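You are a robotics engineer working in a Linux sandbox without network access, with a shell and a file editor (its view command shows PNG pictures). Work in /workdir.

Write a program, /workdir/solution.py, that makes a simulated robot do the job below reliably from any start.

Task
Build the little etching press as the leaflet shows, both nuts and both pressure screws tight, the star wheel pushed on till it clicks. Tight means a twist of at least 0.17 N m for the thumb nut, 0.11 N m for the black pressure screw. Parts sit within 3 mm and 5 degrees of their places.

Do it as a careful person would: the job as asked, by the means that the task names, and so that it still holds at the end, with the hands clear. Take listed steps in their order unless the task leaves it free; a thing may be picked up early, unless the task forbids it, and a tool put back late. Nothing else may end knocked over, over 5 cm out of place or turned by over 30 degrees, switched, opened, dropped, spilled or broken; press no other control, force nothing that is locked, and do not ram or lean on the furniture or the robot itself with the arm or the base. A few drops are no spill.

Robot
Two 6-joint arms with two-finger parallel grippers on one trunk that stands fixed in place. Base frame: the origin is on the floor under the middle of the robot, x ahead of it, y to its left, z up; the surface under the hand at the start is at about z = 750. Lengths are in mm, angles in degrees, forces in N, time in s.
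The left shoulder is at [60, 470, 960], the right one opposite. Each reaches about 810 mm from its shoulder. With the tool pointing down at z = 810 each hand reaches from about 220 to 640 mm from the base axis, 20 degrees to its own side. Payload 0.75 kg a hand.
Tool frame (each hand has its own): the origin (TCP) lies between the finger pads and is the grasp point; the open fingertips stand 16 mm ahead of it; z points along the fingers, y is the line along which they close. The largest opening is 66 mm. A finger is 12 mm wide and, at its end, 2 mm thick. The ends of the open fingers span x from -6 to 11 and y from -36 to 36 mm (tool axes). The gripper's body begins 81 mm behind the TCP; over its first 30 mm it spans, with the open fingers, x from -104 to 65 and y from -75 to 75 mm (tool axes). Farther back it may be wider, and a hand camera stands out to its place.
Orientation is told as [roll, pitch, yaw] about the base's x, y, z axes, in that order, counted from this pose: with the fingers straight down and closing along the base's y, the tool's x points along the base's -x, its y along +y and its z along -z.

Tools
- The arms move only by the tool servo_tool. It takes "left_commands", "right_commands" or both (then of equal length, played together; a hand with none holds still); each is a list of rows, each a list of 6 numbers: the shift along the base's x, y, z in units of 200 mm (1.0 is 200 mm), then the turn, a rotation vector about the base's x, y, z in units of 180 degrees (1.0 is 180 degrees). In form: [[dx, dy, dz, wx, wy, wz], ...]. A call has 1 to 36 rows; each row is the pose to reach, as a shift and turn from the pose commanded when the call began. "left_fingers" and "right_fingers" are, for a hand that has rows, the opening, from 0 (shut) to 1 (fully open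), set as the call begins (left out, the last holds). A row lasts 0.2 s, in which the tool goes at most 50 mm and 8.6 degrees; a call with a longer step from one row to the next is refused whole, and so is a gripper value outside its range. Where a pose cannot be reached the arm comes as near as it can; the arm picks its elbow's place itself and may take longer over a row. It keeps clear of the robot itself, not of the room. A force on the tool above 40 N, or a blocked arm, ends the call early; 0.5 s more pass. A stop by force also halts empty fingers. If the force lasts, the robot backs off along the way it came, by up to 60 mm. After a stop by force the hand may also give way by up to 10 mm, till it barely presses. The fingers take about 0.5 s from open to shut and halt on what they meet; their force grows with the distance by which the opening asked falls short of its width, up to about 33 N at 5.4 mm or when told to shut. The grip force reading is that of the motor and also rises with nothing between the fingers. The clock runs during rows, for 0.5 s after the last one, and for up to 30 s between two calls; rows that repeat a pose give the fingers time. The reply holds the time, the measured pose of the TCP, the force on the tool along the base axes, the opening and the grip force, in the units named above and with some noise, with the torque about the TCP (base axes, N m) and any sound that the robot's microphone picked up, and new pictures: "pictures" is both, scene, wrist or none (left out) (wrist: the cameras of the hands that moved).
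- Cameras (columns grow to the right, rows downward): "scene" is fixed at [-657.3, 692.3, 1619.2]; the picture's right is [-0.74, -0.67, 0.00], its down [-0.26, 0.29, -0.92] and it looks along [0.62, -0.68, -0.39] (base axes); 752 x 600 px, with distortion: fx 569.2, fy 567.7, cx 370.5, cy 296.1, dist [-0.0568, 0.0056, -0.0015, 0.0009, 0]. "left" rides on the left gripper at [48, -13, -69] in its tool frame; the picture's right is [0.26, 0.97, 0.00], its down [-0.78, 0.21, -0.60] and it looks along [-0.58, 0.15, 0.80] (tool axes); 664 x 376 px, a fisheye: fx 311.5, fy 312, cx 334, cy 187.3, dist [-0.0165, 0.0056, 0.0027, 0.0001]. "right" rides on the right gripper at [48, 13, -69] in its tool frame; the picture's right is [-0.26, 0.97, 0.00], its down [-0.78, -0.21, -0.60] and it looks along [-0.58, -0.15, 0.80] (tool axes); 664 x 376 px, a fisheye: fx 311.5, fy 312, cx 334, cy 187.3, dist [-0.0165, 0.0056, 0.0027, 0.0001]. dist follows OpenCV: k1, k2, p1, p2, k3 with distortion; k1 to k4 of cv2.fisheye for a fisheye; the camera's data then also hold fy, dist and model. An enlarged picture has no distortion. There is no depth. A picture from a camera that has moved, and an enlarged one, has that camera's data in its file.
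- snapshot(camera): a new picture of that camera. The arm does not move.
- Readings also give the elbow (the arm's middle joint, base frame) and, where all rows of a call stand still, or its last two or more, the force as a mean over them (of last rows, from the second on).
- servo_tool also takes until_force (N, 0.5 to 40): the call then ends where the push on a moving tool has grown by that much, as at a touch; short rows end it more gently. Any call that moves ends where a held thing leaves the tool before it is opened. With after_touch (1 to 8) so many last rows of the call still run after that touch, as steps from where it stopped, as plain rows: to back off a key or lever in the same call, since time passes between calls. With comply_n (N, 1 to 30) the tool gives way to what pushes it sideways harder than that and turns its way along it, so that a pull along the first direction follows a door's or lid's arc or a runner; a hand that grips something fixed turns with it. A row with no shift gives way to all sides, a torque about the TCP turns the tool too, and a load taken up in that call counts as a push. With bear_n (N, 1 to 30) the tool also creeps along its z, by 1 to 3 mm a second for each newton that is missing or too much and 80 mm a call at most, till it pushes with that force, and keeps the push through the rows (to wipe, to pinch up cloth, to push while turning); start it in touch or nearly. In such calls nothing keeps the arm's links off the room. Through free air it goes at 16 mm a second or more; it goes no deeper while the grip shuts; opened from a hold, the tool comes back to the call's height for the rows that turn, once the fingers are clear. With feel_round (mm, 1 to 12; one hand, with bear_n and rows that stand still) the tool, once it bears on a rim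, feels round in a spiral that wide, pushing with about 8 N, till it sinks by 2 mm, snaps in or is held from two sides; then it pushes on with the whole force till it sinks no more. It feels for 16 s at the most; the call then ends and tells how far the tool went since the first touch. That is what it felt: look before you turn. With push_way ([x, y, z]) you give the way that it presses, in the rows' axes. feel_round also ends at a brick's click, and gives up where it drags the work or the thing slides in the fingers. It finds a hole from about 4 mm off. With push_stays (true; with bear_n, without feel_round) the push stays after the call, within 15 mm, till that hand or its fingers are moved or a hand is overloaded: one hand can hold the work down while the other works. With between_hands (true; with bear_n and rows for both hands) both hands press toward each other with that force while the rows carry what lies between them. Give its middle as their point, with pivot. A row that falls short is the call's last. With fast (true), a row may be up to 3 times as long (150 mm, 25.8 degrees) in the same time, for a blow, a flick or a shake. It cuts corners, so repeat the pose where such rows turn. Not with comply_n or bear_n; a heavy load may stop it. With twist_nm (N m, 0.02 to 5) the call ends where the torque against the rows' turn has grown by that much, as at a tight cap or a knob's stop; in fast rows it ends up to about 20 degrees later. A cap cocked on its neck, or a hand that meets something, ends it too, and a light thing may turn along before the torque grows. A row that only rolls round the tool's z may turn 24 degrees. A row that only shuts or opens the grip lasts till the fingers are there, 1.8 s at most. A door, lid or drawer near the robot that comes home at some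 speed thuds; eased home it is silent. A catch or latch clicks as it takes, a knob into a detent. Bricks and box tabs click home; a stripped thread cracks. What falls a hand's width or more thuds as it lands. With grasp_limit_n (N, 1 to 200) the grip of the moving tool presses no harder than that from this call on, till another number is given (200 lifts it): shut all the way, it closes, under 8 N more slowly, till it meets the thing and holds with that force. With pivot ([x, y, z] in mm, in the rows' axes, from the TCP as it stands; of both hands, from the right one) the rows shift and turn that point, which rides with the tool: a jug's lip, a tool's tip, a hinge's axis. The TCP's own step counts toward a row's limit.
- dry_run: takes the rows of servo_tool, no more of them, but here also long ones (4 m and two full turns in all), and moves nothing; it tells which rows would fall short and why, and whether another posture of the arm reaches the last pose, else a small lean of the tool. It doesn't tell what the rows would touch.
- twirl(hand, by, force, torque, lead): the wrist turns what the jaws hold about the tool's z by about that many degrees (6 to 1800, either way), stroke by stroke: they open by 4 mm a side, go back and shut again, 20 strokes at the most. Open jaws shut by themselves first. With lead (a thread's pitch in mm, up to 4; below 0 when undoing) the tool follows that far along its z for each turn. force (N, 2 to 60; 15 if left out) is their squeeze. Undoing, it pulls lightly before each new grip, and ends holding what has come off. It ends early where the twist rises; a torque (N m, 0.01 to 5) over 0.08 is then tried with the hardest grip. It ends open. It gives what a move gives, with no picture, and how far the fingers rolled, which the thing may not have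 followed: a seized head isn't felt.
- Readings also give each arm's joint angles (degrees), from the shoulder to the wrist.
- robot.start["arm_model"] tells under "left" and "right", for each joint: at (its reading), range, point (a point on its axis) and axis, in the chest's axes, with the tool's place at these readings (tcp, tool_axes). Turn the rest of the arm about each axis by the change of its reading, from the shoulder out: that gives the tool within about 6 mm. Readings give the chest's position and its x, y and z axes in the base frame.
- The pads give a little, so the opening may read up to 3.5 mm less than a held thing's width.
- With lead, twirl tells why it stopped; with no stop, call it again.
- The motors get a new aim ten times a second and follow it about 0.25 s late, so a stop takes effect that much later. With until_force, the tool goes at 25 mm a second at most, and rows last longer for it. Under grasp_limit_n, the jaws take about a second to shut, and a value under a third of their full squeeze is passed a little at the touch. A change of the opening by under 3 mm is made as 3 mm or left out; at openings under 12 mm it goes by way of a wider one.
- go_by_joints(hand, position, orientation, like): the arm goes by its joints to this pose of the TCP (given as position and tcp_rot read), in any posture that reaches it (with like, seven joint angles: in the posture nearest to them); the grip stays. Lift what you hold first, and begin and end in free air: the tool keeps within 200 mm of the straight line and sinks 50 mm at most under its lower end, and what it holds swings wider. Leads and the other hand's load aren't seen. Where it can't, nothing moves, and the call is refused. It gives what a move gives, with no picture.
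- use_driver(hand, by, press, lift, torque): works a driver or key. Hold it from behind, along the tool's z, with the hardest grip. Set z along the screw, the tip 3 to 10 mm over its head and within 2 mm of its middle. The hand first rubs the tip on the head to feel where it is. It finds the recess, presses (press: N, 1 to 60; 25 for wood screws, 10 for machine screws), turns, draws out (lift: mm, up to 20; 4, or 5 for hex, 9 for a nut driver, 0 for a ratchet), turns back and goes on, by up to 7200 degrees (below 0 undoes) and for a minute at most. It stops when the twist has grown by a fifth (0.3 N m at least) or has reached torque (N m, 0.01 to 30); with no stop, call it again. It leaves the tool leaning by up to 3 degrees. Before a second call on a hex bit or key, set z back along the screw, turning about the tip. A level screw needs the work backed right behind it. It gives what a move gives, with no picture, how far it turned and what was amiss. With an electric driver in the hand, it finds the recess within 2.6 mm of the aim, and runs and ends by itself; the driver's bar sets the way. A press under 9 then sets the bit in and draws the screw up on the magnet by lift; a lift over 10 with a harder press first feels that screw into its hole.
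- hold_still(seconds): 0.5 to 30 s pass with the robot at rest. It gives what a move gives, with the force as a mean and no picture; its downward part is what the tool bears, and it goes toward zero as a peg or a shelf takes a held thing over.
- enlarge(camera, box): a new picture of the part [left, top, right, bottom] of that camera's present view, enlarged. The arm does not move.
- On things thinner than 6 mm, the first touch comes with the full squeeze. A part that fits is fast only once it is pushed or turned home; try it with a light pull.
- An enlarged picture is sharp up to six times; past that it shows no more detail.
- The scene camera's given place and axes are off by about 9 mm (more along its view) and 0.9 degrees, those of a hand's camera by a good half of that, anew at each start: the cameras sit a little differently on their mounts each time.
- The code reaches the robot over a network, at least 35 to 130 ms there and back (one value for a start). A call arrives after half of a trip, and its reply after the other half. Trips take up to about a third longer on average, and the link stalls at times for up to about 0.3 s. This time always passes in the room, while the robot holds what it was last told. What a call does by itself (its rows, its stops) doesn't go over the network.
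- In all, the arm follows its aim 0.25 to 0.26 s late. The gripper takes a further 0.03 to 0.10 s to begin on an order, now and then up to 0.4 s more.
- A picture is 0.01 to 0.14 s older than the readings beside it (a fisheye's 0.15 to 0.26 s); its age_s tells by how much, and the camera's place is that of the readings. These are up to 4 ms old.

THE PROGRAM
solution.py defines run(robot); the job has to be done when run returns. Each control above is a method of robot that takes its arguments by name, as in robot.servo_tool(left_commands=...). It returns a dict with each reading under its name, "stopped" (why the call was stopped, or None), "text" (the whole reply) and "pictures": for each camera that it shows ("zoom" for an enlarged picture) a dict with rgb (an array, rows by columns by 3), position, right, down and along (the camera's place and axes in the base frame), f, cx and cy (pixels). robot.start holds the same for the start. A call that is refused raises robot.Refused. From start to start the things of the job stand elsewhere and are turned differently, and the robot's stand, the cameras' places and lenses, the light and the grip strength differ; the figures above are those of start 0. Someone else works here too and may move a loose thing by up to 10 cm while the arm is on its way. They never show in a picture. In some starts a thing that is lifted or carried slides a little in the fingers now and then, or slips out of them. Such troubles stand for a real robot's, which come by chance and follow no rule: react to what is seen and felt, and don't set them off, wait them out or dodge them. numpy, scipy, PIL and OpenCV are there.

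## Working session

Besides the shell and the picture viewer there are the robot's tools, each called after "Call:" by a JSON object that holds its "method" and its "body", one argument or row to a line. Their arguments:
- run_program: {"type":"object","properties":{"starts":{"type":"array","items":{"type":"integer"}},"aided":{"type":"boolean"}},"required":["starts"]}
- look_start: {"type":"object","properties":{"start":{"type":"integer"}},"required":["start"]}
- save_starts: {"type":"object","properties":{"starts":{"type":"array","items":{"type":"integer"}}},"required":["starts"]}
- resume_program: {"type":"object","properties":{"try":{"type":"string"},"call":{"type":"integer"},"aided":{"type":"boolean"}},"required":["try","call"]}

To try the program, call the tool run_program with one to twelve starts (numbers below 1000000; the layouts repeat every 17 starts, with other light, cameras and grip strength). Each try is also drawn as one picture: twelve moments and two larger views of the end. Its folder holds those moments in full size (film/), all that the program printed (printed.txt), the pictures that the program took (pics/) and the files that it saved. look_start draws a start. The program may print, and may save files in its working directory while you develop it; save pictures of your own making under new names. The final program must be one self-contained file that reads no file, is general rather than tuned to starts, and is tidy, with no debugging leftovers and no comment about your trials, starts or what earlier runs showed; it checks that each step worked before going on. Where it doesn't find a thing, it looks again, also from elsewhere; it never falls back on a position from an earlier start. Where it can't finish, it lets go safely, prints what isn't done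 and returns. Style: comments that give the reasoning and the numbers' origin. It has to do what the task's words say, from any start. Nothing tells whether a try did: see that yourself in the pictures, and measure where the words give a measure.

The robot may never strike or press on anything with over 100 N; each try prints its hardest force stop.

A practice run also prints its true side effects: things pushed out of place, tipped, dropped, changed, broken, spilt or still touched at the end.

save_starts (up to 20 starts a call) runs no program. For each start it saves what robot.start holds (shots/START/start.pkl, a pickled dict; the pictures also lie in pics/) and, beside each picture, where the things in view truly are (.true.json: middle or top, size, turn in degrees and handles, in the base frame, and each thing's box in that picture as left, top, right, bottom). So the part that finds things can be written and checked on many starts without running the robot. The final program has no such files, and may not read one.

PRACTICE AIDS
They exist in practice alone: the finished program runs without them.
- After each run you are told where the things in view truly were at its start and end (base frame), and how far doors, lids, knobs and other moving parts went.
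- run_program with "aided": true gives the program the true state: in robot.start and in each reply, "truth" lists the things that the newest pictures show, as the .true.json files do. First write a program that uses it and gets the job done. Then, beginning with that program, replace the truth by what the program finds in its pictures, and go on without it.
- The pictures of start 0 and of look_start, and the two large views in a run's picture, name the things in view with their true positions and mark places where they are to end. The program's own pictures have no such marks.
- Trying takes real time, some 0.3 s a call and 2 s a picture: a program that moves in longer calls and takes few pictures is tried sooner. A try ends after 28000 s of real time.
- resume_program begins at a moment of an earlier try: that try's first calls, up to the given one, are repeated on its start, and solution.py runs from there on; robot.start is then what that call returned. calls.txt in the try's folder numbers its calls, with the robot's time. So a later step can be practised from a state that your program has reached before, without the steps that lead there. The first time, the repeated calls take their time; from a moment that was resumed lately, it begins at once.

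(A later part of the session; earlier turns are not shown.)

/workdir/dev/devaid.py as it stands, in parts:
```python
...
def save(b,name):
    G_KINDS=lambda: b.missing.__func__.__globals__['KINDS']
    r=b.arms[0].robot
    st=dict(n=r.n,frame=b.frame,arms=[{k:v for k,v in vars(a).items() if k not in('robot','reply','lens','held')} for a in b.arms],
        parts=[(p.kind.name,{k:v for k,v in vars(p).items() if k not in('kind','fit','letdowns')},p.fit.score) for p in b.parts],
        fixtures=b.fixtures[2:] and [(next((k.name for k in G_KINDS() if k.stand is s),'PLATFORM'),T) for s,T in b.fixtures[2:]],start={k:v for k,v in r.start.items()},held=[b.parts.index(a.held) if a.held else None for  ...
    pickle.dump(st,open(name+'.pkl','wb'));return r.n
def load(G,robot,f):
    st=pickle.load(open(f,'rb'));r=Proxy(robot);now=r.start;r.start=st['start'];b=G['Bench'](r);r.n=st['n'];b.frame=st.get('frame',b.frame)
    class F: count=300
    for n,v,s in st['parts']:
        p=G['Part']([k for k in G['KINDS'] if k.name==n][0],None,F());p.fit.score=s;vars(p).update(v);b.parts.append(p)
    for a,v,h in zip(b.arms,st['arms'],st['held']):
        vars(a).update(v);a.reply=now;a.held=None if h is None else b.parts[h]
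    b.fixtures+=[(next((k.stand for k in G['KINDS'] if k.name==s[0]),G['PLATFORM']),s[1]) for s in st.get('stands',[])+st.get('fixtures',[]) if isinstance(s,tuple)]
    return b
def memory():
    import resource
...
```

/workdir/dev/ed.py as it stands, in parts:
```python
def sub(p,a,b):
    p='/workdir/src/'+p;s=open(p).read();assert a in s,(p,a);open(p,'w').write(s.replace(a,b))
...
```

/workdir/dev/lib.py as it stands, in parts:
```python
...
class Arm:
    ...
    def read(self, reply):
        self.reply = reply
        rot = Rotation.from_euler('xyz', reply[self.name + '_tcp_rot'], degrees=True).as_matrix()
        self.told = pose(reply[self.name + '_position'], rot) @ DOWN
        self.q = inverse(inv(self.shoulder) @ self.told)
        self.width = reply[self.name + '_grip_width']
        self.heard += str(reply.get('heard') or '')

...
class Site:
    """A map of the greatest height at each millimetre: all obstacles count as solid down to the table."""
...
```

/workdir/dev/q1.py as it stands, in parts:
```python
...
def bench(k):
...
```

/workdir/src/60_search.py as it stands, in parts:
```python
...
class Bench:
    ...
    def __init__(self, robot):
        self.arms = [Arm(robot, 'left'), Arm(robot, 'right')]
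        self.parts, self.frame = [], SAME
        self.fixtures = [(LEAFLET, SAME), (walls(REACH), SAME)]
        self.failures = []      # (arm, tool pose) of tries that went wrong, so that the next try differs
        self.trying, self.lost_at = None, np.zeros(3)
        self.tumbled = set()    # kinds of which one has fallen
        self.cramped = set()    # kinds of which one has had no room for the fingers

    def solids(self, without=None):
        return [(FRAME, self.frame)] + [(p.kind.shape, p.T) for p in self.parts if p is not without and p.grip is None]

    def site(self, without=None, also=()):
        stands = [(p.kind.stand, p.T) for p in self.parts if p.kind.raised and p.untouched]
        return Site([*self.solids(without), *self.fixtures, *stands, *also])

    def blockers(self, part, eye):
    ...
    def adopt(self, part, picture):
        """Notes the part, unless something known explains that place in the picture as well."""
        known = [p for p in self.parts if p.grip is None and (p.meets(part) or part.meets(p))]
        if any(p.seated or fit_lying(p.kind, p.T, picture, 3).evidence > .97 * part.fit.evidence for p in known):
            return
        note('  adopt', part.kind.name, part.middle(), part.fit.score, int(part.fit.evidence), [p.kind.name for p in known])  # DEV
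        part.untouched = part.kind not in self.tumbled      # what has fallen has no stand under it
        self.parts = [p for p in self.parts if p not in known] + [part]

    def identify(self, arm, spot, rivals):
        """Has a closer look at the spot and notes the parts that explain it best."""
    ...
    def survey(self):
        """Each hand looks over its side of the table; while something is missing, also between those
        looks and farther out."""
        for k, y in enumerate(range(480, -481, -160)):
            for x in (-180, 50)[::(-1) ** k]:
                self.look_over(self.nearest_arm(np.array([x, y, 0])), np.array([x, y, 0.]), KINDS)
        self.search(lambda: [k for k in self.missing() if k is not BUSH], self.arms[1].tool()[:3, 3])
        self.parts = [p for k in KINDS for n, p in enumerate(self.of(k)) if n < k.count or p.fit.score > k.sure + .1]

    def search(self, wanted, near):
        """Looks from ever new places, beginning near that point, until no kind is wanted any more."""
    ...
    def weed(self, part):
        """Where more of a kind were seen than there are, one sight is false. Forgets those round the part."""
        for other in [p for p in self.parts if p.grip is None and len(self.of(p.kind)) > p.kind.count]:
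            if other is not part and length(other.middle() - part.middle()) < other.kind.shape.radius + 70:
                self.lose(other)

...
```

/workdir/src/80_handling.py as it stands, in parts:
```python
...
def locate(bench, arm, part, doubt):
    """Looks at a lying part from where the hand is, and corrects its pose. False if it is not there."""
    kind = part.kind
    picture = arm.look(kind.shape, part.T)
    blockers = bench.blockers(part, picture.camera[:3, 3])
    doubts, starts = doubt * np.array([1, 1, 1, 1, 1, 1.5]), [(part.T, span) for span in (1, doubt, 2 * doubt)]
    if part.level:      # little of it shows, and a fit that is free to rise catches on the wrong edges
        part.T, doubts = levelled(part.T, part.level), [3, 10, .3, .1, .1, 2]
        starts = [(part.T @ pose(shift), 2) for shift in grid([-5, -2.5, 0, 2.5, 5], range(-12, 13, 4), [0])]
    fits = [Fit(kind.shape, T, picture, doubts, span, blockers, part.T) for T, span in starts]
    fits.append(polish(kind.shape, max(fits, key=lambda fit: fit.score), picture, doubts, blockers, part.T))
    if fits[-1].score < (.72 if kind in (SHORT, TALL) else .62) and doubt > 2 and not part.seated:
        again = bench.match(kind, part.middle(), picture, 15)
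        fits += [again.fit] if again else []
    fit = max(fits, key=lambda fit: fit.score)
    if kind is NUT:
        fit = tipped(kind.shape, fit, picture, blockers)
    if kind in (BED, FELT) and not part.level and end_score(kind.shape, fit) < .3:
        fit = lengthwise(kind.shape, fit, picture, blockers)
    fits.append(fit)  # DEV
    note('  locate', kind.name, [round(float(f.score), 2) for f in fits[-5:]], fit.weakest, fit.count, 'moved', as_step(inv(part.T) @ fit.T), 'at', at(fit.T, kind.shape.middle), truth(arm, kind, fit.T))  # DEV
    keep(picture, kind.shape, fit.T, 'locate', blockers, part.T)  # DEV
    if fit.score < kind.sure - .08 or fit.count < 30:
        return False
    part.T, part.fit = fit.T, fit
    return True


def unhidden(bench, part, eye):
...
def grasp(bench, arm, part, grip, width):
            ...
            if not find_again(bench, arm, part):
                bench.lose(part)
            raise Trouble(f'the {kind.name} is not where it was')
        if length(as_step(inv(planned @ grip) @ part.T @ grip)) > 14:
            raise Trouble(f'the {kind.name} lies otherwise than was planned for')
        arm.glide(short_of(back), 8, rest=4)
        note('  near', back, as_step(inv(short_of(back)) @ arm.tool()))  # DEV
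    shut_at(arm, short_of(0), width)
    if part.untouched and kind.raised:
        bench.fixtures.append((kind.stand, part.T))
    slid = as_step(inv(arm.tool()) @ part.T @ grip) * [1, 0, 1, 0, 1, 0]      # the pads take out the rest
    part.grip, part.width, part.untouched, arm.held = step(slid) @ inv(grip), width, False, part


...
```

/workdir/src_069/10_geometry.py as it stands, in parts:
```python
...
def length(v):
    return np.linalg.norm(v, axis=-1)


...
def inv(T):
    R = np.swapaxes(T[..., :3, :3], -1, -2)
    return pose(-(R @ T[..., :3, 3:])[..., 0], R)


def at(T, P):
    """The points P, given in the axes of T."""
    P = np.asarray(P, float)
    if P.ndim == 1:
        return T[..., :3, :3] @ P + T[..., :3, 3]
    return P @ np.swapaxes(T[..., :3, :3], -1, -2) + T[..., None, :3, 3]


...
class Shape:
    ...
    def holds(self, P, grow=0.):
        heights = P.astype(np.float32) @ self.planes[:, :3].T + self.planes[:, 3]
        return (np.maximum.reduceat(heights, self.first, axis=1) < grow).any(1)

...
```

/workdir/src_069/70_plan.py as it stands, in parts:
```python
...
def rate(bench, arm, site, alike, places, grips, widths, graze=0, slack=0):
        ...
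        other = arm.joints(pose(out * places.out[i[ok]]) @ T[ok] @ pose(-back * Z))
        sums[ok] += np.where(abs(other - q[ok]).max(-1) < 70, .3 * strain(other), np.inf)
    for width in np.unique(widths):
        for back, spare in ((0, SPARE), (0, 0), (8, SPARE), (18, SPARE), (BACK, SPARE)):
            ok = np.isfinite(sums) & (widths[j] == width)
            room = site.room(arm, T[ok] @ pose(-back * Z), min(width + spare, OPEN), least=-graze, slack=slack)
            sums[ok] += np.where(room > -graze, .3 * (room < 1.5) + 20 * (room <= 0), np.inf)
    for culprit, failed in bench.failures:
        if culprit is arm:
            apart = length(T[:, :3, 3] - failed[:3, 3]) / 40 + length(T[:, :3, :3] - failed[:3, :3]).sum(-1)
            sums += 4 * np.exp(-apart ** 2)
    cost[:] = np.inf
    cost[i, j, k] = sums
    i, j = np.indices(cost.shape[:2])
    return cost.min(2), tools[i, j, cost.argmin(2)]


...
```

View /tmp/m.png

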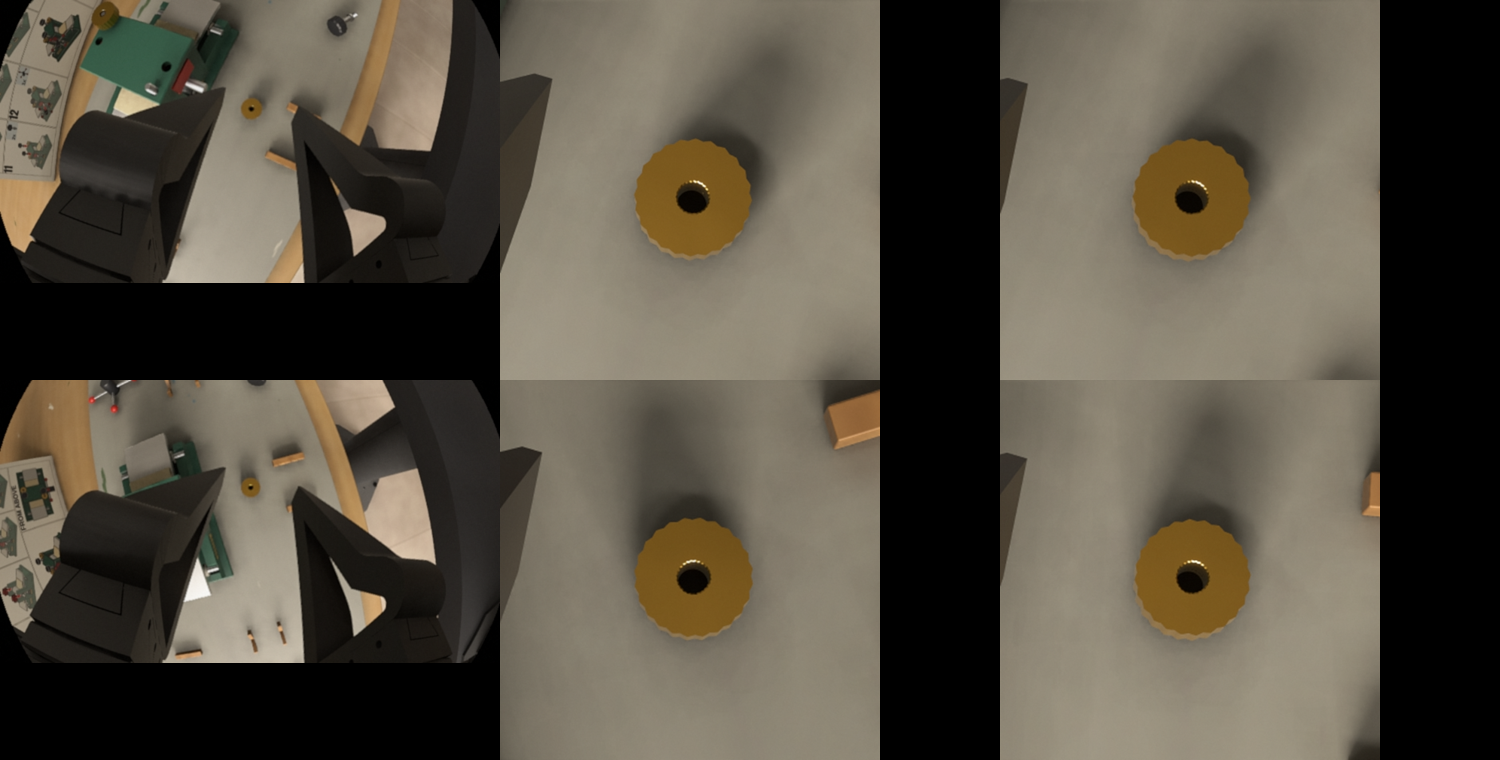

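```bash
cd /workdir; awk '$2>560 && $2<1250' runs/069_start273/calls.txt | awk '{k=substr($4,1,2); printf "%s%s ", ($1%20==0? "["$1"@"int($2)"]":""), k} END{print ""}'; python - <<'E'
from PIL import Image,ImageDraw
import glob,os
F=sorted((int(os.path.basename(f).split('_')[0]),f) for f in glob.glob('/workdir/runs/069_start273/pics/*.png'))
print(len(F),[k for k,f in F if 380<k<720])
E
```

```text
se en se se se se se en [340@572]se se en se dr se se en se en se se se se sn dr se en se se [360@609]se se se se se se se se se en se se en dr se se dr se en se [380@644]en se se se se sn dr se sn sn se se se se se sn se se sn en [400@671]dr se se dr se en se en se se se se sn dr se sn sn se se se [420@704]se se sn se se sn en se dr se sn se sn se se se se sn dr se [440@732]sn sn se se se se se se se se se se se sn se se sn sn sn sn [460@760]se dr se sn se sn se se se se se se se se se se se se se se [480@792]se sn sn se go dr se en se sn se se se se se se dr se se en [500@826]en dr se en dr se en dr se sn en se dr se se en se sn se se [520@865]se se se se se se sn dr se sn sn dr se sn sn se se se se se [540@892]se se se se se se se sn se se sn en sn sn sn en sn sn sn en [560@915]dr se se dr se en se sn se se se se se sn dr se sn sn se se [580@949]se se se se se se sn se se sn sn se dr se en se en se se se [600@989]se se se se en dr se en se se se se se se se se se se se se [620@1032]se se ho dr se en se se se se se se se se se se se se se se [640@1083]ho dr se se en se se se se se se se se se se se se se se ho [660@1136]dr se en se se se se se se se se se se se se se se ho dr se [680@1193]se en se se se se se se se se se se se se se se se se ho dr [700@1243]se se en 
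365 [384, 387, 393, 395, 400, 403, 416, 419, 425, 427, 433, 436, 437, 443, 446, 447, 454, 456, 461, 464, 465, 471, 474, 475, 479, 482, 487, 490, 491, 503, 506, 507, 509, 510, 514, 516, 532, 533, 539, 541, 551, 552, 555, 558, 562, 563, 568, 570, 579, 582, 583, 586, 587, 601, 604, 605, 606, 607, 608, 609, 610, 611, 612, 613, 619, 621, 628, 631, 632, 641, 644, 645, 649, 651, 660, 663, 682, 702]
```

```bash
cd /workdir; python - <<'E'
from PIL import Image,ImageDraw
import glob,os
F=sorted((int(os.path.basename(f).split('_')[0]),f) for f in glob.glob('/workdir/runs/069_start273/pics/*.png'))
F=[(k,f) for k,f in F if 350<k<800]
F=F[:64] if 0 else [x for x in F if x[0] in (353,356,361,363,372,376,379,384,387,393,395,400,403,416,419,425,503,506,507,509,510,514,516,532,541,552,558,563,570,582,587,601,605,609,613,619,621,628,632,641,645,651,660,663,682,702)]
n=8;w,h=210,150
M=Image.new('RGB',(w*n,h*((len(F)+n-1)//n)))
for i,(k,f) in enumerate(F):
    im=Image.open(f).convert('RGB');im.thumbnail((w,h));ImageDraw.Draw(im).text((2,2),str(k),fill='yellow');M.paste(im,(i%n*w,i//n*h))
M.save('/tmp/m.png')
E
awk '$2>1250' runs/069_start273/calls.txt | head -330 | awk '{k=substr($4,1,2); printf "%s%s ", ($1%20==0? "["$1"@"int($2)"]":""), k} END{print ""}'; sed -n '1232,1246p;1305,1316p' runs/069_start273/calls.txt | tr '\n' ';'
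```

```text
se se se se se se se se se se se se se se se ho dr [720@1294]se go se en se se se se se en se se en dr se se dr se en se [740@1330]en se se se se en dr se se en sn se se se se se se en se se [760@1362]sn en dr se se dr se en se en se se se se en dr se se en sn [780@1399]se se se se se se se se en se se sn en se dr se en se sn se [800@1433]se se se sn dr se sn se se se se se se sn se se sn se dr se [820@1466]se en se sn se se se se sn dr se sn se se se se se sn se se [840@1495]sn dr se se dr se se en se en se se se se sn dr se sn sn se [860@1534]se se se se sn se se sn en se dr se se en se en se se se se [880@1573]en dr se se en sn se se se se se se se se en se se sn en se [900@1611]dr se se en se en se se se se se se se se en se se se se se [920@1650]se en se se se se se se se se se se se se en se se se se se [940@1683]en se se se se se en se se se se se se se en sn en se se se [960@1714]se se se se en se se se se se se se se se en se se se se se [980@1750]se se se se se se en se se se se se se en se se se se se se [1000@1784]se se en se se se se se se en sn en se se se se se en se se [1020@1816]se se se se en se se se se se se en se 
1232 2179.2 s snapshot;1233 2184.3 s dry_run;1234 2185.8 s servo_tool;1235 2186.6 s go_by_joints;1236 2191.5 s servo_tool;1237 2191.6 s snapshot;1238 2191.9 s enlarge;1239 2207.4 s dry_run;1240 2210.0 s servo_tool;1241 2210.2 s snapshot;1242 2210.4 s enlarge;1243 2211.6 s enlarge;1244 2227.2 s dry_run;1245 2230.1 s servo_tool;1246 2230.2 s snapshot;1305 2487.0 s enlarge;1306 2502.5 s dry_run;1307 2504.7 s servo_tool;1308 2504.9 s snapshot;1309 2505.2 s enlarge;1310 2521.7 s go_by_joints;1311 2521.9 s dry_run;1312 2524.5 s servo_tool;1313 2524.7 s snapshot;1314 2524.9 s enlarge;1315 2540.4 s dry_run;1316 2545.0 s servo_tool;
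```

View /tmp/m.png

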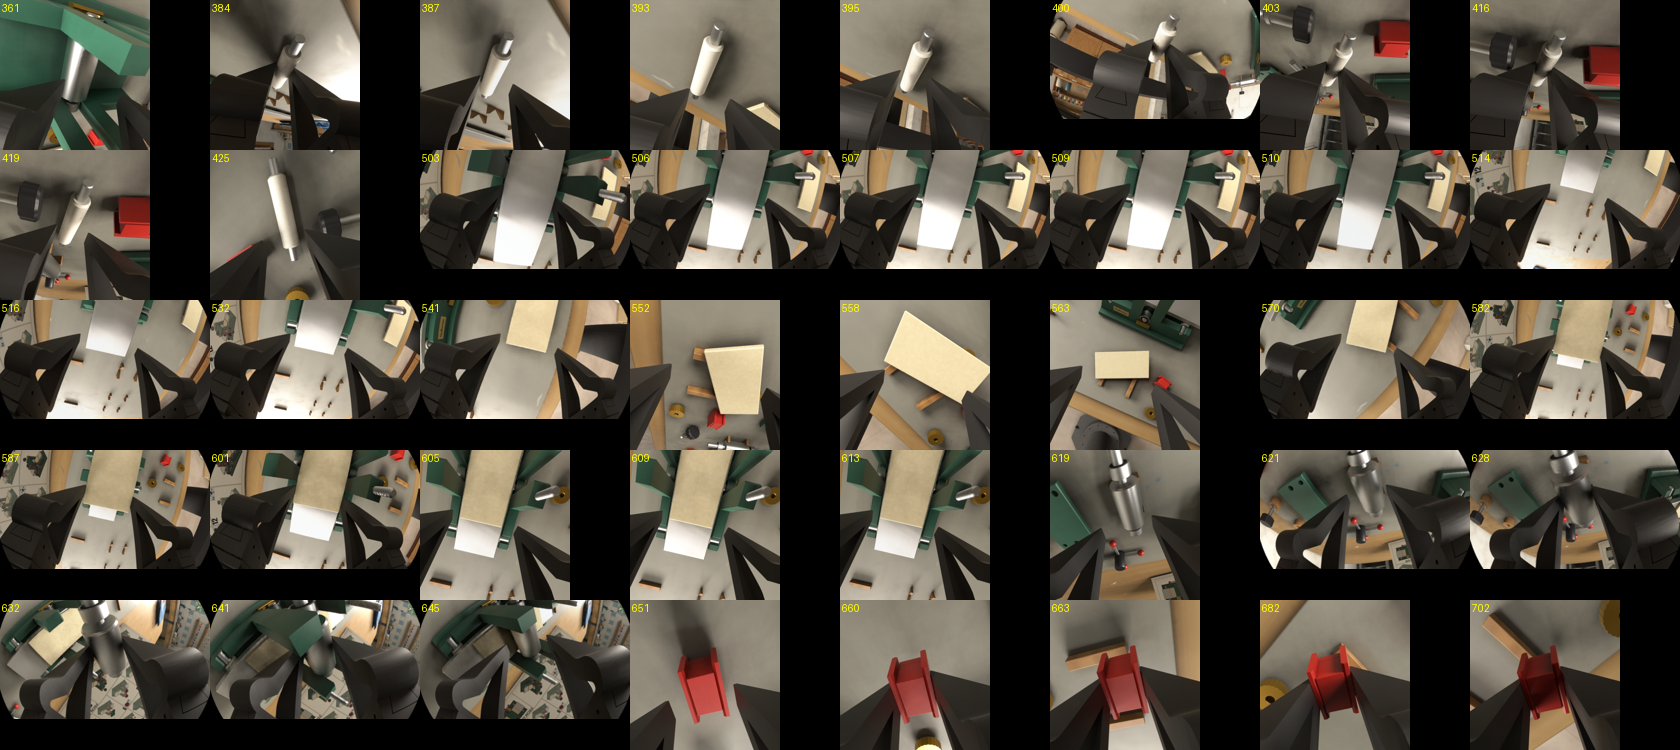

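```bash
cd /workdir/dev; cat > /tmp/e.py <<'E'
from ed import *
sub('60_search.py','''        self.failures = [] ''','''        self.stands = []        # (shape, pose) of what the kit's parts lay on when they were first seen
        self.failures = [] ''')
sub('60_search.py','''        stands = [(p.kind.stand, p.T) for p in self.parts if p.kind.raised and p.untouched]
        return Site([*self.solids(without), *self.fixtures, *stands, *also])
''','''        return Site([*self.solids(without), *self.fixtures, *self.stands, *also])

    def correct_stand(self, part):
        """A new sight of a part is also one of its stand, unless the part has been moved off it."""
        for i, (shape, T) in enumerate(self.stands):
            if shape is part.kind.stand and part.untouched and length((part.T - T)[:3, 3]) < 12:
                self.stands[i] = shape, part.T
''')
sub('60_search.py','''        part.untouched = part.kind not in self.tumbled      # what has fallen has no stand under it
        self.parts = [p for p in self.parts if p not in known] + [part]
''','''        part.untouched = part.kind not in self.tumbled
        self.parts = [p for p in self.parts if p not in known] + [part]
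        self.correct_stand(part)
''')
sub('60_search.py','''or p.fit.score > k.sure + .1]
''','''or p.fit.score > k.sure + .1]
        self.stands = [(p.kind.stand, p.T) for p in self.parts if p.kind.raised]
''')
sub('60_search.py','''        """Where more of a kind were seen than there are, one sight is false. Forgets those round the part."""
''','''        """Forgets what is doubtful round the part: the stands of other kinds, whose models are generous,
        and sights of a kind of which more were seen than there are."""
        corners = at(part.T, part.kind.shape.corners)
        self.stands = [(shape, T) for shape, T in self.stands
                       if shape is part.kind.stand or not shape.holds(at(inv(T), corners), 15).any()]
''')
sub('80_handling.py','''    if part.untouched and kind.raised:
        bench.fixtures.append((kind.stand, part.T))
''','')
sub('80_handling.py','''    part.T, part.fit = fit.T, fit
    return True
''','''    part.T, part.fit = fit.T, fit
    bench.correct_stand(part)
    return True
''')
sub('70_plan.py','''        if culprit is arm:
            apart = length(T[:, :3, 3] - failed[:3, 3]) / 40 + length(T[:, :3, :3] - failed[:3, :3]).sum(-1)
            sums += 4 * np.exp(-apart ** 2)
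''','''        if culprit is arm:      # the posture may have been at fault, or the spot
            far, turned = length(T[:, :3, 3] - failed[:3, 3]) / 40, length(T[:, :3, :3] - failed[:3, :3]).sum(-1)
            sums += 4 * np.exp(-(far + turned) ** 2) + np.exp(-far ** 2) * (places.home is None)
''')
E
PYTHONPATH=. python /tmp/e.py
python - <<'E'
s=open('devaid.py').read()
s=s.replace("st=dict(n=r.n,","st=dict(n=r.n,stands2=[(next(k.name for k in G_KINDS() if k.stand is s),T) for s,T in b.stands],")
s=s.replace("    return b\n","""    K={k.name:k for k in G['KINDS']}
    b.stands=[(K[n].stand,T) for n,T in st['stands2']] if 'stands2' in st else [(p.kind.stand,p.T) for p in b.parts if p.kind.raised and p.untouched]
    return b
""")
open('devaid.py','w').write(s)
E
python build.py lib; grep -n "def holds" -A8 ../src/10_geometry.py; cd ..; for d in runs/069_*; do echo -n "$d: "; awk '/hold_still/{printf "%d ", $2}' $d/calls.txt; echo; done
```

```text
152:    def holds(self, P, grow=0.):
153-        heights = P.astype(np.float32) @ self.planes[:, :3].T + self.planes[:, 3]
154-        return (np.maximum.reduceat(heights, self.first, axis=1) < grow).any(1)
155-
156-    def hides(self, P, eye, grow=-.08):
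157-        """Which lines of sight from the eye to the points P pass through the solid."""
158-        normals, offsets = self.planes[:, :3], self.planes[:, 3] - np.float32(grow)
159-        s, e = P.astype(np.float32) @ normals.T + offsets, normals @ eye.astype(np.float32) + offsets
160-        with np.errstate(divide='ignore', invalid='ignore'):
runs/069_start261: 
runs/069_start262: 
runs/069_start263: 783 
runs/069_start264: 
runs/069_start265: 
runs/069_start266: 
runs/069_start269: 
runs/069_start271: 
runs/069_start272: 586 
runs/069_start273: 1036 1083 1133 1181 1234 1288 
runs/069_start276: 
runs/069_start277: 
```

```bash
cd /workdir; awk '$2>540 && $2<640' runs/069_start272/calls.txt | awk '{printf "%s@%s:%s ", $1,$2,substr($4,1,2)} END{print ""}'; python - <<'E'
from PIL import Image,ImageDraw
import glob,os,json
F=sorted((int(os.path.basename(f).split('_')[0]),f) for f in glob.glob('/workdir/runs/069_start272/pics/*.png'))
L=[l.split() for l in open('/workdir/runs/069_start272/calls.txt')]
pc=[l for l in L if l[3] in('snapshot','enlarge')]
F=F[3:];print(len(F),len(pc))
G=[(l[1],f) for l,(k,f) in zip(pc,F) if 540<float(l[1])<650]
n=5;w,h=330,220
M=Image.new('RGB',(w*n,h*((len(G)+n-1)//n)))
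for i,(k,f) in enumerate(G):
    im=Image.open(f).convert('RGB');im.thumbnail((w,h));ImageDraw.Draw(im).text((2,2),str(k),fill='yellow');M.paste(im,(i%n*w,i//n*h))
M.save('/tmp/m.png')
E
```

```text
339@543.3:se 340@543.3:en 341@544.0:sn 342@545.7:se 343@547.0:se 344@548.4:se 345@550.2:se 346@552.4:se 347@554.6:se 348@557.0:se 349@557.0:en 350@558.0:se 351@560.6:se 352@560.6:sn 353@560.9:en 354@563.2:se 355@563.4:dr 356@570.0:se 357@570.1:en 358@573.3:se 359@573.4:en 360@575.6:se 361@577.4:se 362@578.4:se 363@580.8:se 364@580.8:sn 365@581.5:dr 366@583.1:se 367@583.9:go 368@585.3:se 369@586.4:ho 370@586.8:dr 371@588.2:se 372@589.0:go 373@594.0:se 374@597.5:se 375@597.6:sn 376@598.0:sn 377@599.9:se 378@601.3:se 379@602.7:se 380@604.5:se 381@606.5:se 382@608.7:se 383@610.3:se 384@610.4:sn 385@611.7:se 386@614.3:se 387@614.4:sn 388@614.5:en 389@616.7:dr 390@621.9:se 391@625.1:se 392@626.4:se 393@626.5:dr 394@630.1:se 395@630.2:en 396@632.9:se 397@633.0:sn 398@634.9:se 399@636.7:se 400@637.6:se 
452 452
```

View /tmp/m.png

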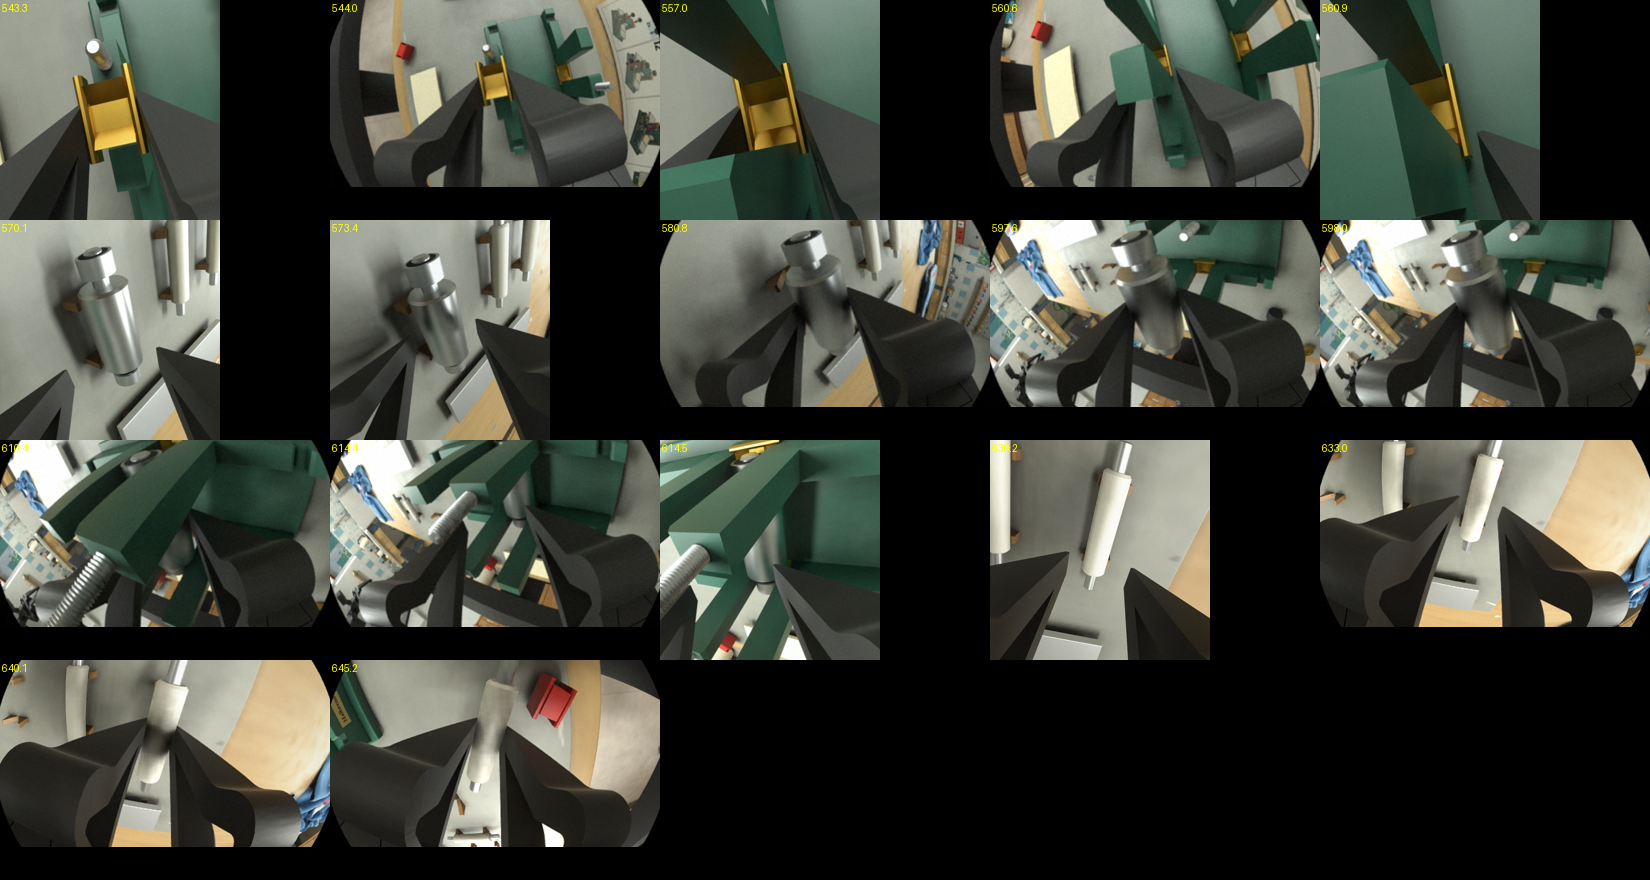

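```bash
cd /workdir; ls; diff -r src src_069; wc -l src/* solution.py
```

```text
dev
pics
runs
shots
solution.py
src
src_042
src_044
src_047
src_050
src_054
src_057
src_062
src_069
start0
diff -r src/60_search.py src_069/60_search.py
126d125
<         self.stands = []        # (shape, pose) of what the kit's parts lay on when they were first seen
136,142c135,136
<         return Site([*self.solids(without), *self.fixtures, *self.stands, *also])
< 
<     def correct_stand(self, part):
<         """A new sight of a part is also one of its stand, unless the part has been moved off it."""
<         for i, (shape, T) in enumerate(self.stands):
<             if shape is part.kind.stand and part.untouched and length((part.T - T)[:3, 3]) < 12:
<                 self.stands[i] = shape, part.T
---
>         stands = [(p.kind.stand, p.T) for p in self.parts if p.kind.raised and p.untouched]
>         return Site([*self.solids(without), *self.fixtures, *stands, *also])
242c236
<         part.untouched = part.kind not in self.tumbled
---
>         part.untouched = part.kind not in self.tumbled      # what has fallen has no stand under it
244d237
<         self.correct_stand(part)
287d279
<         self.stands = [(p.kind.stand, p.T) for p in self.parts if p.kind.raised]
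303,307c295
<         """Forgets what is doubtful round the part: the stands of other kinds, whose models are generous,
<         and sights of a kind of which more were seen than there are."""
<         corners = at(part.T, part.kind.shape.corners)
<         self.stands = [(shape, T) for shape, T in self.stands
<                        if shape is part.kind.stand or not shape.holds(at(inv(T), corners), 15).any()]
---
>         """Where more of a kind were seen than there are, one sight is false. Forgets those round the part."""
diff -r src/70_plan.py src_069/70_plan.py
53,55c53,55
<         if culprit is arm:      # the posture may have been at fault, or the spot
<             far, turned = length(T[:, :3, 3] - failed[:3, 3]) / 40, length(T[:, :3, :3] - failed[:3, :3]).sum(-1)
<             sums += 4 * np.exp(-(far + turned) ** 2) + np.exp(-far ** 2) * (places.home is None)
---
>         if culprit is arm:
>             apart = length(T[:, :3, 3] - failed[:3, 3]) / 40 + length(T[:, :3, :3] - failed[:3, :3]).sum(-1)
>             sums += 4 * np.exp(-apart ** 2)
diff -r src/80_handling.py src_069/80_handling.py
39d38
<     bench.correct_stand(part)
152a152,153
>     if part.untouched and kind.raised:
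>         bench.fixtures.append((kind.stand, part.T))
    14 src/00_doc.py
    11 src/05_dev.py
   191 src/10_geometry.py
   245 src/20_pictures.py
   239 src/30_models.py
   287 src/40_arm.py
   174 src/50_site.py
    84 src/55_bearings.py
   322 src/60_search.py
   161 src/70_plan.py
   396 src/80_handling.py
   132 src/85_threads.py
   155 src/87_star.py
   219 src/90_job.py
  2569 solution.py
  5199 total
```

```bash
cd /workdir; sed -n 105,322p src/60_search.py
```

```text
    # Steel and felt have no colour to go by, so their outlines are tried all over the picture.
    pale = [k for k in KINDS if k.colour == 'pale']
    cells = np.array(grid(range(-220, 320, 60), range(-660, 680, 60), [10.]))
    cells = cells[picture.shows(picture.pixels(cells), 20) & (length(cells - eye) < 430) & on_table(cells)]
    for kind in [k for k in pale if k in kinds]:
        hits = [slide(kind.shape, pose(cell * [1, 1, 0]) @ kind.lying(7.5), picture, 36) for cell in cells]
        for _, poses in sorted(hits, key=lambda hit: -hit[0][0])[:kind.count + 2]:
            tilt = 10 if kind in tumbled else 1
            fit = Fit(kind.shape, poses[0], picture, [10, 10, 6, tilt, tilt, 10], 7)
            if fit.score > kind.sure - .1 * (kind in tumbled) and on_table(at(fit.T, .8 * kind.shape.corners)).all():
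                found.append((at(fit.T, kind.shape.middle), pale))
    return sorted(found, key=lambda seed: length(seed[0] - eye))


class Bench:
    """The two arms, and all that is known to stand before them."""

    def __init__(self, robot):
        self.arms = [Arm(robot, 'left'), Arm(robot, 'right')]
        self.parts, self.frame = [], SAME
        self.fixtures = [(LEAFLET, SAME), (walls(REACH), SAME)]
        self.stands = []        # (shape, pose) of what the kit's parts lay on when they were first seen
        self.failures = []      # (arm, tool pose) of tries that went wrong, so that the next try differs
        self.trying, self.lost_at = None, np.zeros(3)
        self.tumbled = set()    # kinds of which one has fallen
        self.cramped = set()    # kinds of which one has had no room for the fingers

    def solids(self, without=None):
        return [(FRAME, self.frame)] + [(p.kind.shape, p.T) for p in self.parts if p is not without and p.grip is None]

    def site(self, without=None, also=()):
        return Site([*self.solids(without), *self.fixtures, *self.stands, *also])

    def correct_stand(self, part):
        """A new sight of a part is also one of its stand, unless the part has been moved off it."""
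        for i, (shape, T) in enumerate(self.stands):
            if shape is part.kind.stand and part.untouched and length((part.T - T)[:3, 3]) < 12:
                self.stands[i] = shape, part.T

    def blockers(self, part, eye):
        """The solids that may hide some of the part from the eye."""
        shape = part.kind.shape
        sight = between(part.middle(), eye, 15)
        return [(other, T) for other, T in self.solids(part) + [(SLAB, SAME)] * bool(ground(part.middle()) < BOARD_TOP)
                if length(sight - at(T, other.middle)).min() < other.radius + shape.radius]

    def of(self, kind):
        """The known parts of that kind, the surest first."""
        return sorted((p for p in self.parts if p.kind is kind), key=lambda p: -p.fit.score - p.seated)

    def missing(self):
        return [k for k in KINDS if len(self.of(k)) < k.count]

    def use(self, arm):
        """Takes the other arm out of this one's way."""
        for other in self.arms:
            if other is not arm:
                park(other, self.site())
        return arm

    def get_bearings(self):
        """Until the frame is found, the hands stay over anything that could stand on the table, and
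        hardly farther out than the shoulders."""
        unknown = Site([(Shape([box(-499, 399, -849, 849, 0, 140)], pitch=900), SAME), (walls(520), SAME)])
        left, right = self.arms
        park(left, unknown)
        for arm in (right, left):
            find_frame(arm, unknown)
            calibrate(arm, self.site())
            park(arm, self.site())
        a, b = (at(arm.told_foot, arm.errors[:3]) for arm in self.arms)
        base = pose((a + b) / 2) @ turn(Z, np.degrees(np.arctan2(b[0] - a[0], a[1] - b[1]))) \
            @ pose(-(left.shoulder + right.shoulder)[:3, 3] / 2)
        self.fixtures.append((PLATFORM, base))
        note('base', as_step(base))  # DEV

    def move_frame(self, T):
        T = levelled(T, 0)
        for part in self.parts:
            if part.seated:
                part.T = T @ inv(self.frame) @ part.T
        self.frame = T

    def track_frame(self, arm, insist=False):
        """The frame stands loose, and a few newtons make it creep. This looks where it is now, if it is
        in view; where it is not as expected, from farther off. True if the hand has stayed where it was."""
        shape = CAPPED if any(p.seated and p.kind is CROSSHEAD for p in self.parts) else FRAME
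        for tries in range(4):
            picture = arm.zoom(at(self.frame, FRAME.middle), 180) if tries else arm.snapshot()
            built = [(p.kind.shape, p.T) for p in self.parts if p.seated and p.kind is not CROSSHEAD]
            if arm.held:
                built.append((arm.held.kind.shape, arm.tool(picture.q) @ arm.held.grip))
            starts = [(self.frame, span) for span in (1.5, 5)]
            if tries:
                turned = self.frame @ turn(Z, np.arange(-30, 31, 3))
                starts += [(T, 5) for T in slide(shape, turned, picture, 110)[1][:6]]       # someone may move it 100 mm
            fits = [Fit(shape, T, picture, [span, span, .3, .1, .1, span], span, built) for T, span in starts]
            fit = max(fits, key=lambda fit: fit.score)
            note('  track', [round(float(f.score), 2) for f in fits], fit.count, as_step(fit.T), truth(arm, Kind('frame', 1, FRAME, '', [], [], []), fit.T))  # DEV
            keep(picture, shape, fit.T, 'track', built, self.frame)  # DEV
            if fit.score > .5 and fit.count > 150:
                self.move_frame(fit.T)
                return tries == 0
            if fits[0].count < 250 and not (insist or tries):
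                return True
            site = self.site()
            q = views(arm, site, at(self.frame, FRAME.middle), (280, 380), 40, 1000)
            travel_to_best(arm, site, q, 3 * (effort(q, arm.q) < 1))
        raise Trouble('the press frame cannot be made out')

    def match(self, kind, spot, picture, within):
        """The part of that kind that the picture shows near the spot, if it does."""
        model, tumbled = LOWER if kind is UPPER else kind, kind in self.tumbled
        scores, poses = guesses(model, spot, picture, within, tumbled)
        frame, starts = [(FRAME, self.frame)] if length(spot) < 260 else [], []
        for T in poses[scores > .28]:       # the best few for each side that may be up
            same_side = sum(T[2, :3] @ other[2, :3] > .99 for other in starts)
            if len(starts) < 12 and same_side < (4 if len(starts) < 6 else 2):
                starts.append(T)
        fits = [fit_lying(model, T, picture, 4, frame, False, tumbled) for T in starts]
        fits.sort(key=lambda fit: -fit.evidence)
        for fit in fits[:1] + [fit for fit in fits if fit.T[2, :3] @ fits[0].T[2, :3] < .8][:1]:
            fits.append(fit_lying(model, fit.T, picture, 1, frame, True, tumbled))
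        if kind in (BED, FELT) and fits:
            fits.append(lengthwise(kind.shape, max(fits, key=lambda fit: fit.evidence), picture, frame))
        fits = [fit for fit in fits if (fit.score > .64 if tumbled else not afloat(model, fit.T))
                and convincing(model, fit, picture) and in_view(model.shape, fit.T, picture, frame) > .8]
        best = max(fits, key=lambda fit: fit.evidence, default=None)
        part = best and (big_roller(best, picture, frame) if model is LOWER else Part(kind, best.T, best))
        return part if part and part.kind is kind else None

    def adopt(self, part, picture):
        """Notes the part, unless something known explains that place in the picture as well."""
        known = [p for p in self.parts if p.grip is None and (p.meets(part) or part.meets(p))]
        if any(p.seated or fit_lying(p.kind, p.T, picture, 3).evidence > .97 * part.fit.evidence for p in known):
            return
        note('  adopt', part.kind.name, part.middle(), part.fit.score, int(part.fit.evidence), [p.kind.name for p in known])  # DEV
        part.untouched = part.kind not in self.tumbled
        self.parts = [p for p in self.parts if p not in known] + [part]
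        self.correct_stand(part)

    def identify(self, arm, spot, rivals):
        """Has a closer look at the spot and notes the parts that explain it best."""
        picture = arm.zoom(spot, max(k.shape.radius for k in rivals) + 22)
        found = [self.match(kind, spot, picture, 16 + kind.shape.radius / 4) for kind in rivals]
        note('identify', spot, [(k.name[:5], p and (round(float(p.fit.score), 2), int(p.fit.evidence))) for k, p in zip(rivals, found)])  # DEV
        for part in sorted(filter(None, found), key=lambda p: -p.fit.evidence):
            self.adopt(part, picture)

    def scan(self, arm, picture, kinds):
        """Looks through a picture for parts of these kinds that are not yet known."""
        done = []
        for spot, rivals in seeds(picture, kinds, self.tumbled):
            up = unit(picture.camera[:3, 3] - spot)
            sight = between(spot - 15 * up, spot + 45 * up, 3)      # the seed's height is not known
            known = [p for p in self.parts if p.grip is None and p.covers(sight).any()
                     and (p.seated or p.fit.score > .58 and len(self.of(p.kind)) <= p.kind.count)]
            if not (any(p.kind in rivals or p.kind.shape.radius > 40 for p in known)
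                    or FRAME.holds(at(inv(self.frame), sight), 2).any()
                    or any(length(spot - s) < 15 and r == rivals for s, r in done)):
                done.append((spot, rivals))
                self.identify(arm, spot, rivals)

    def look_over(self, arm, spot, kinds):
        """Searches the table round the spot from high enough to pass over anything unknown."""
        site = self.site()
        q = views(self.use(arm), site, spot, (260, 320), 45, 2000)
        q = q[at(arm.tool(q), np.vstack([arm.skin, FINGERTIP]))[..., 2].min(1) > 140]
        if travel_to_best(arm, site, q, angle(arm.camera(q)[:, :3, 2], -Z) / 8):
            self.scan(arm, arm.snapshot(), kinds)

    def nearest_arm(self, spot):
        return min(self.arms, key=lambda arm: length(spot - arm.told_foot[:3, 3]))

    def survey(self):
        """Each hand looks over its side of the table; while something is missing, also between those
        looks and farther out."""
        for k, y in enumerate(range(480, -481, -160)):
            for x in (-180, 50)[::(-1) ** k]:
                self.look_over(self.nearest_arm(np.array([x, y, 0])), np.array([x, y, 0.]), KINDS)
        self.search(lambda: [k for k in self.missing() if k is not BUSH], self.arms[1].tool()[:3, 3])
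        self.parts = [p for k in KINDS for n, p in enumerate(self.of(k)) if n < k.count or p.fit.score > k.sure + .1]
        self.stands = [(p.kind.stand, p.T) for p in self.parts if p.kind.raised]

    def search(self, wanted, near):
        """Looks from ever new places, beginning near that point, until no kind is wanted any more."""
        spots = np.array(grid([-200, -70, 60, 200], range(-560, 561, 160), [0.]))
        spots = list(np.vstack([near * [1, 1, 0], spots[on_table(spots)]]))
        while wanted() and spots:
            near = spots.pop(np.argmin(length(np.array(spots) - near)))
            self.look_over(self.nearest_arm(near), near, wanted())

    def lose(self, part):
        if not part.seated and part in self.parts:
            self.parts.remove(part)
            self.lost_at = part.middle()

    def weed(self, part):
        """Forgets what is doubtful round the part: the stands of other kinds, whose models are generous,
        and sights of a kind of which more were seen than there are."""
        corners = at(part.T, part.kind.shape.corners)
        self.stands = [(shape, T) for shape, T in self.stands
                       if shape is part.kind.stand or not shape.holds(at(inv(T), corners), 15).any()]
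        for other in [p for p in self.parts if p.grip is None and len(self.of(p.kind)) > p.kind.count]:
            if other is not part and length(other.middle() - part.middle()) < other.kind.shape.radius + 70:
                self.lose(other)

    def loose(self, kind):
        """The parts of that kind that are yet to be built in, the surest ones if too many were seen.
        It searches for them first if need be."""
        for _ in range(3):
            self.search(lambda: [kind] if kind in self.missing() else [], self.lost_at)
            if kind in self.missing():
                self.tumbled.add(kind)
        parts = [p for p in self.of(kind)[:kind.count] if not p.seated]
        if not parts:
            raise Hopeless(f'the {kind.name} is nowhere to be seen')
        return parts
```

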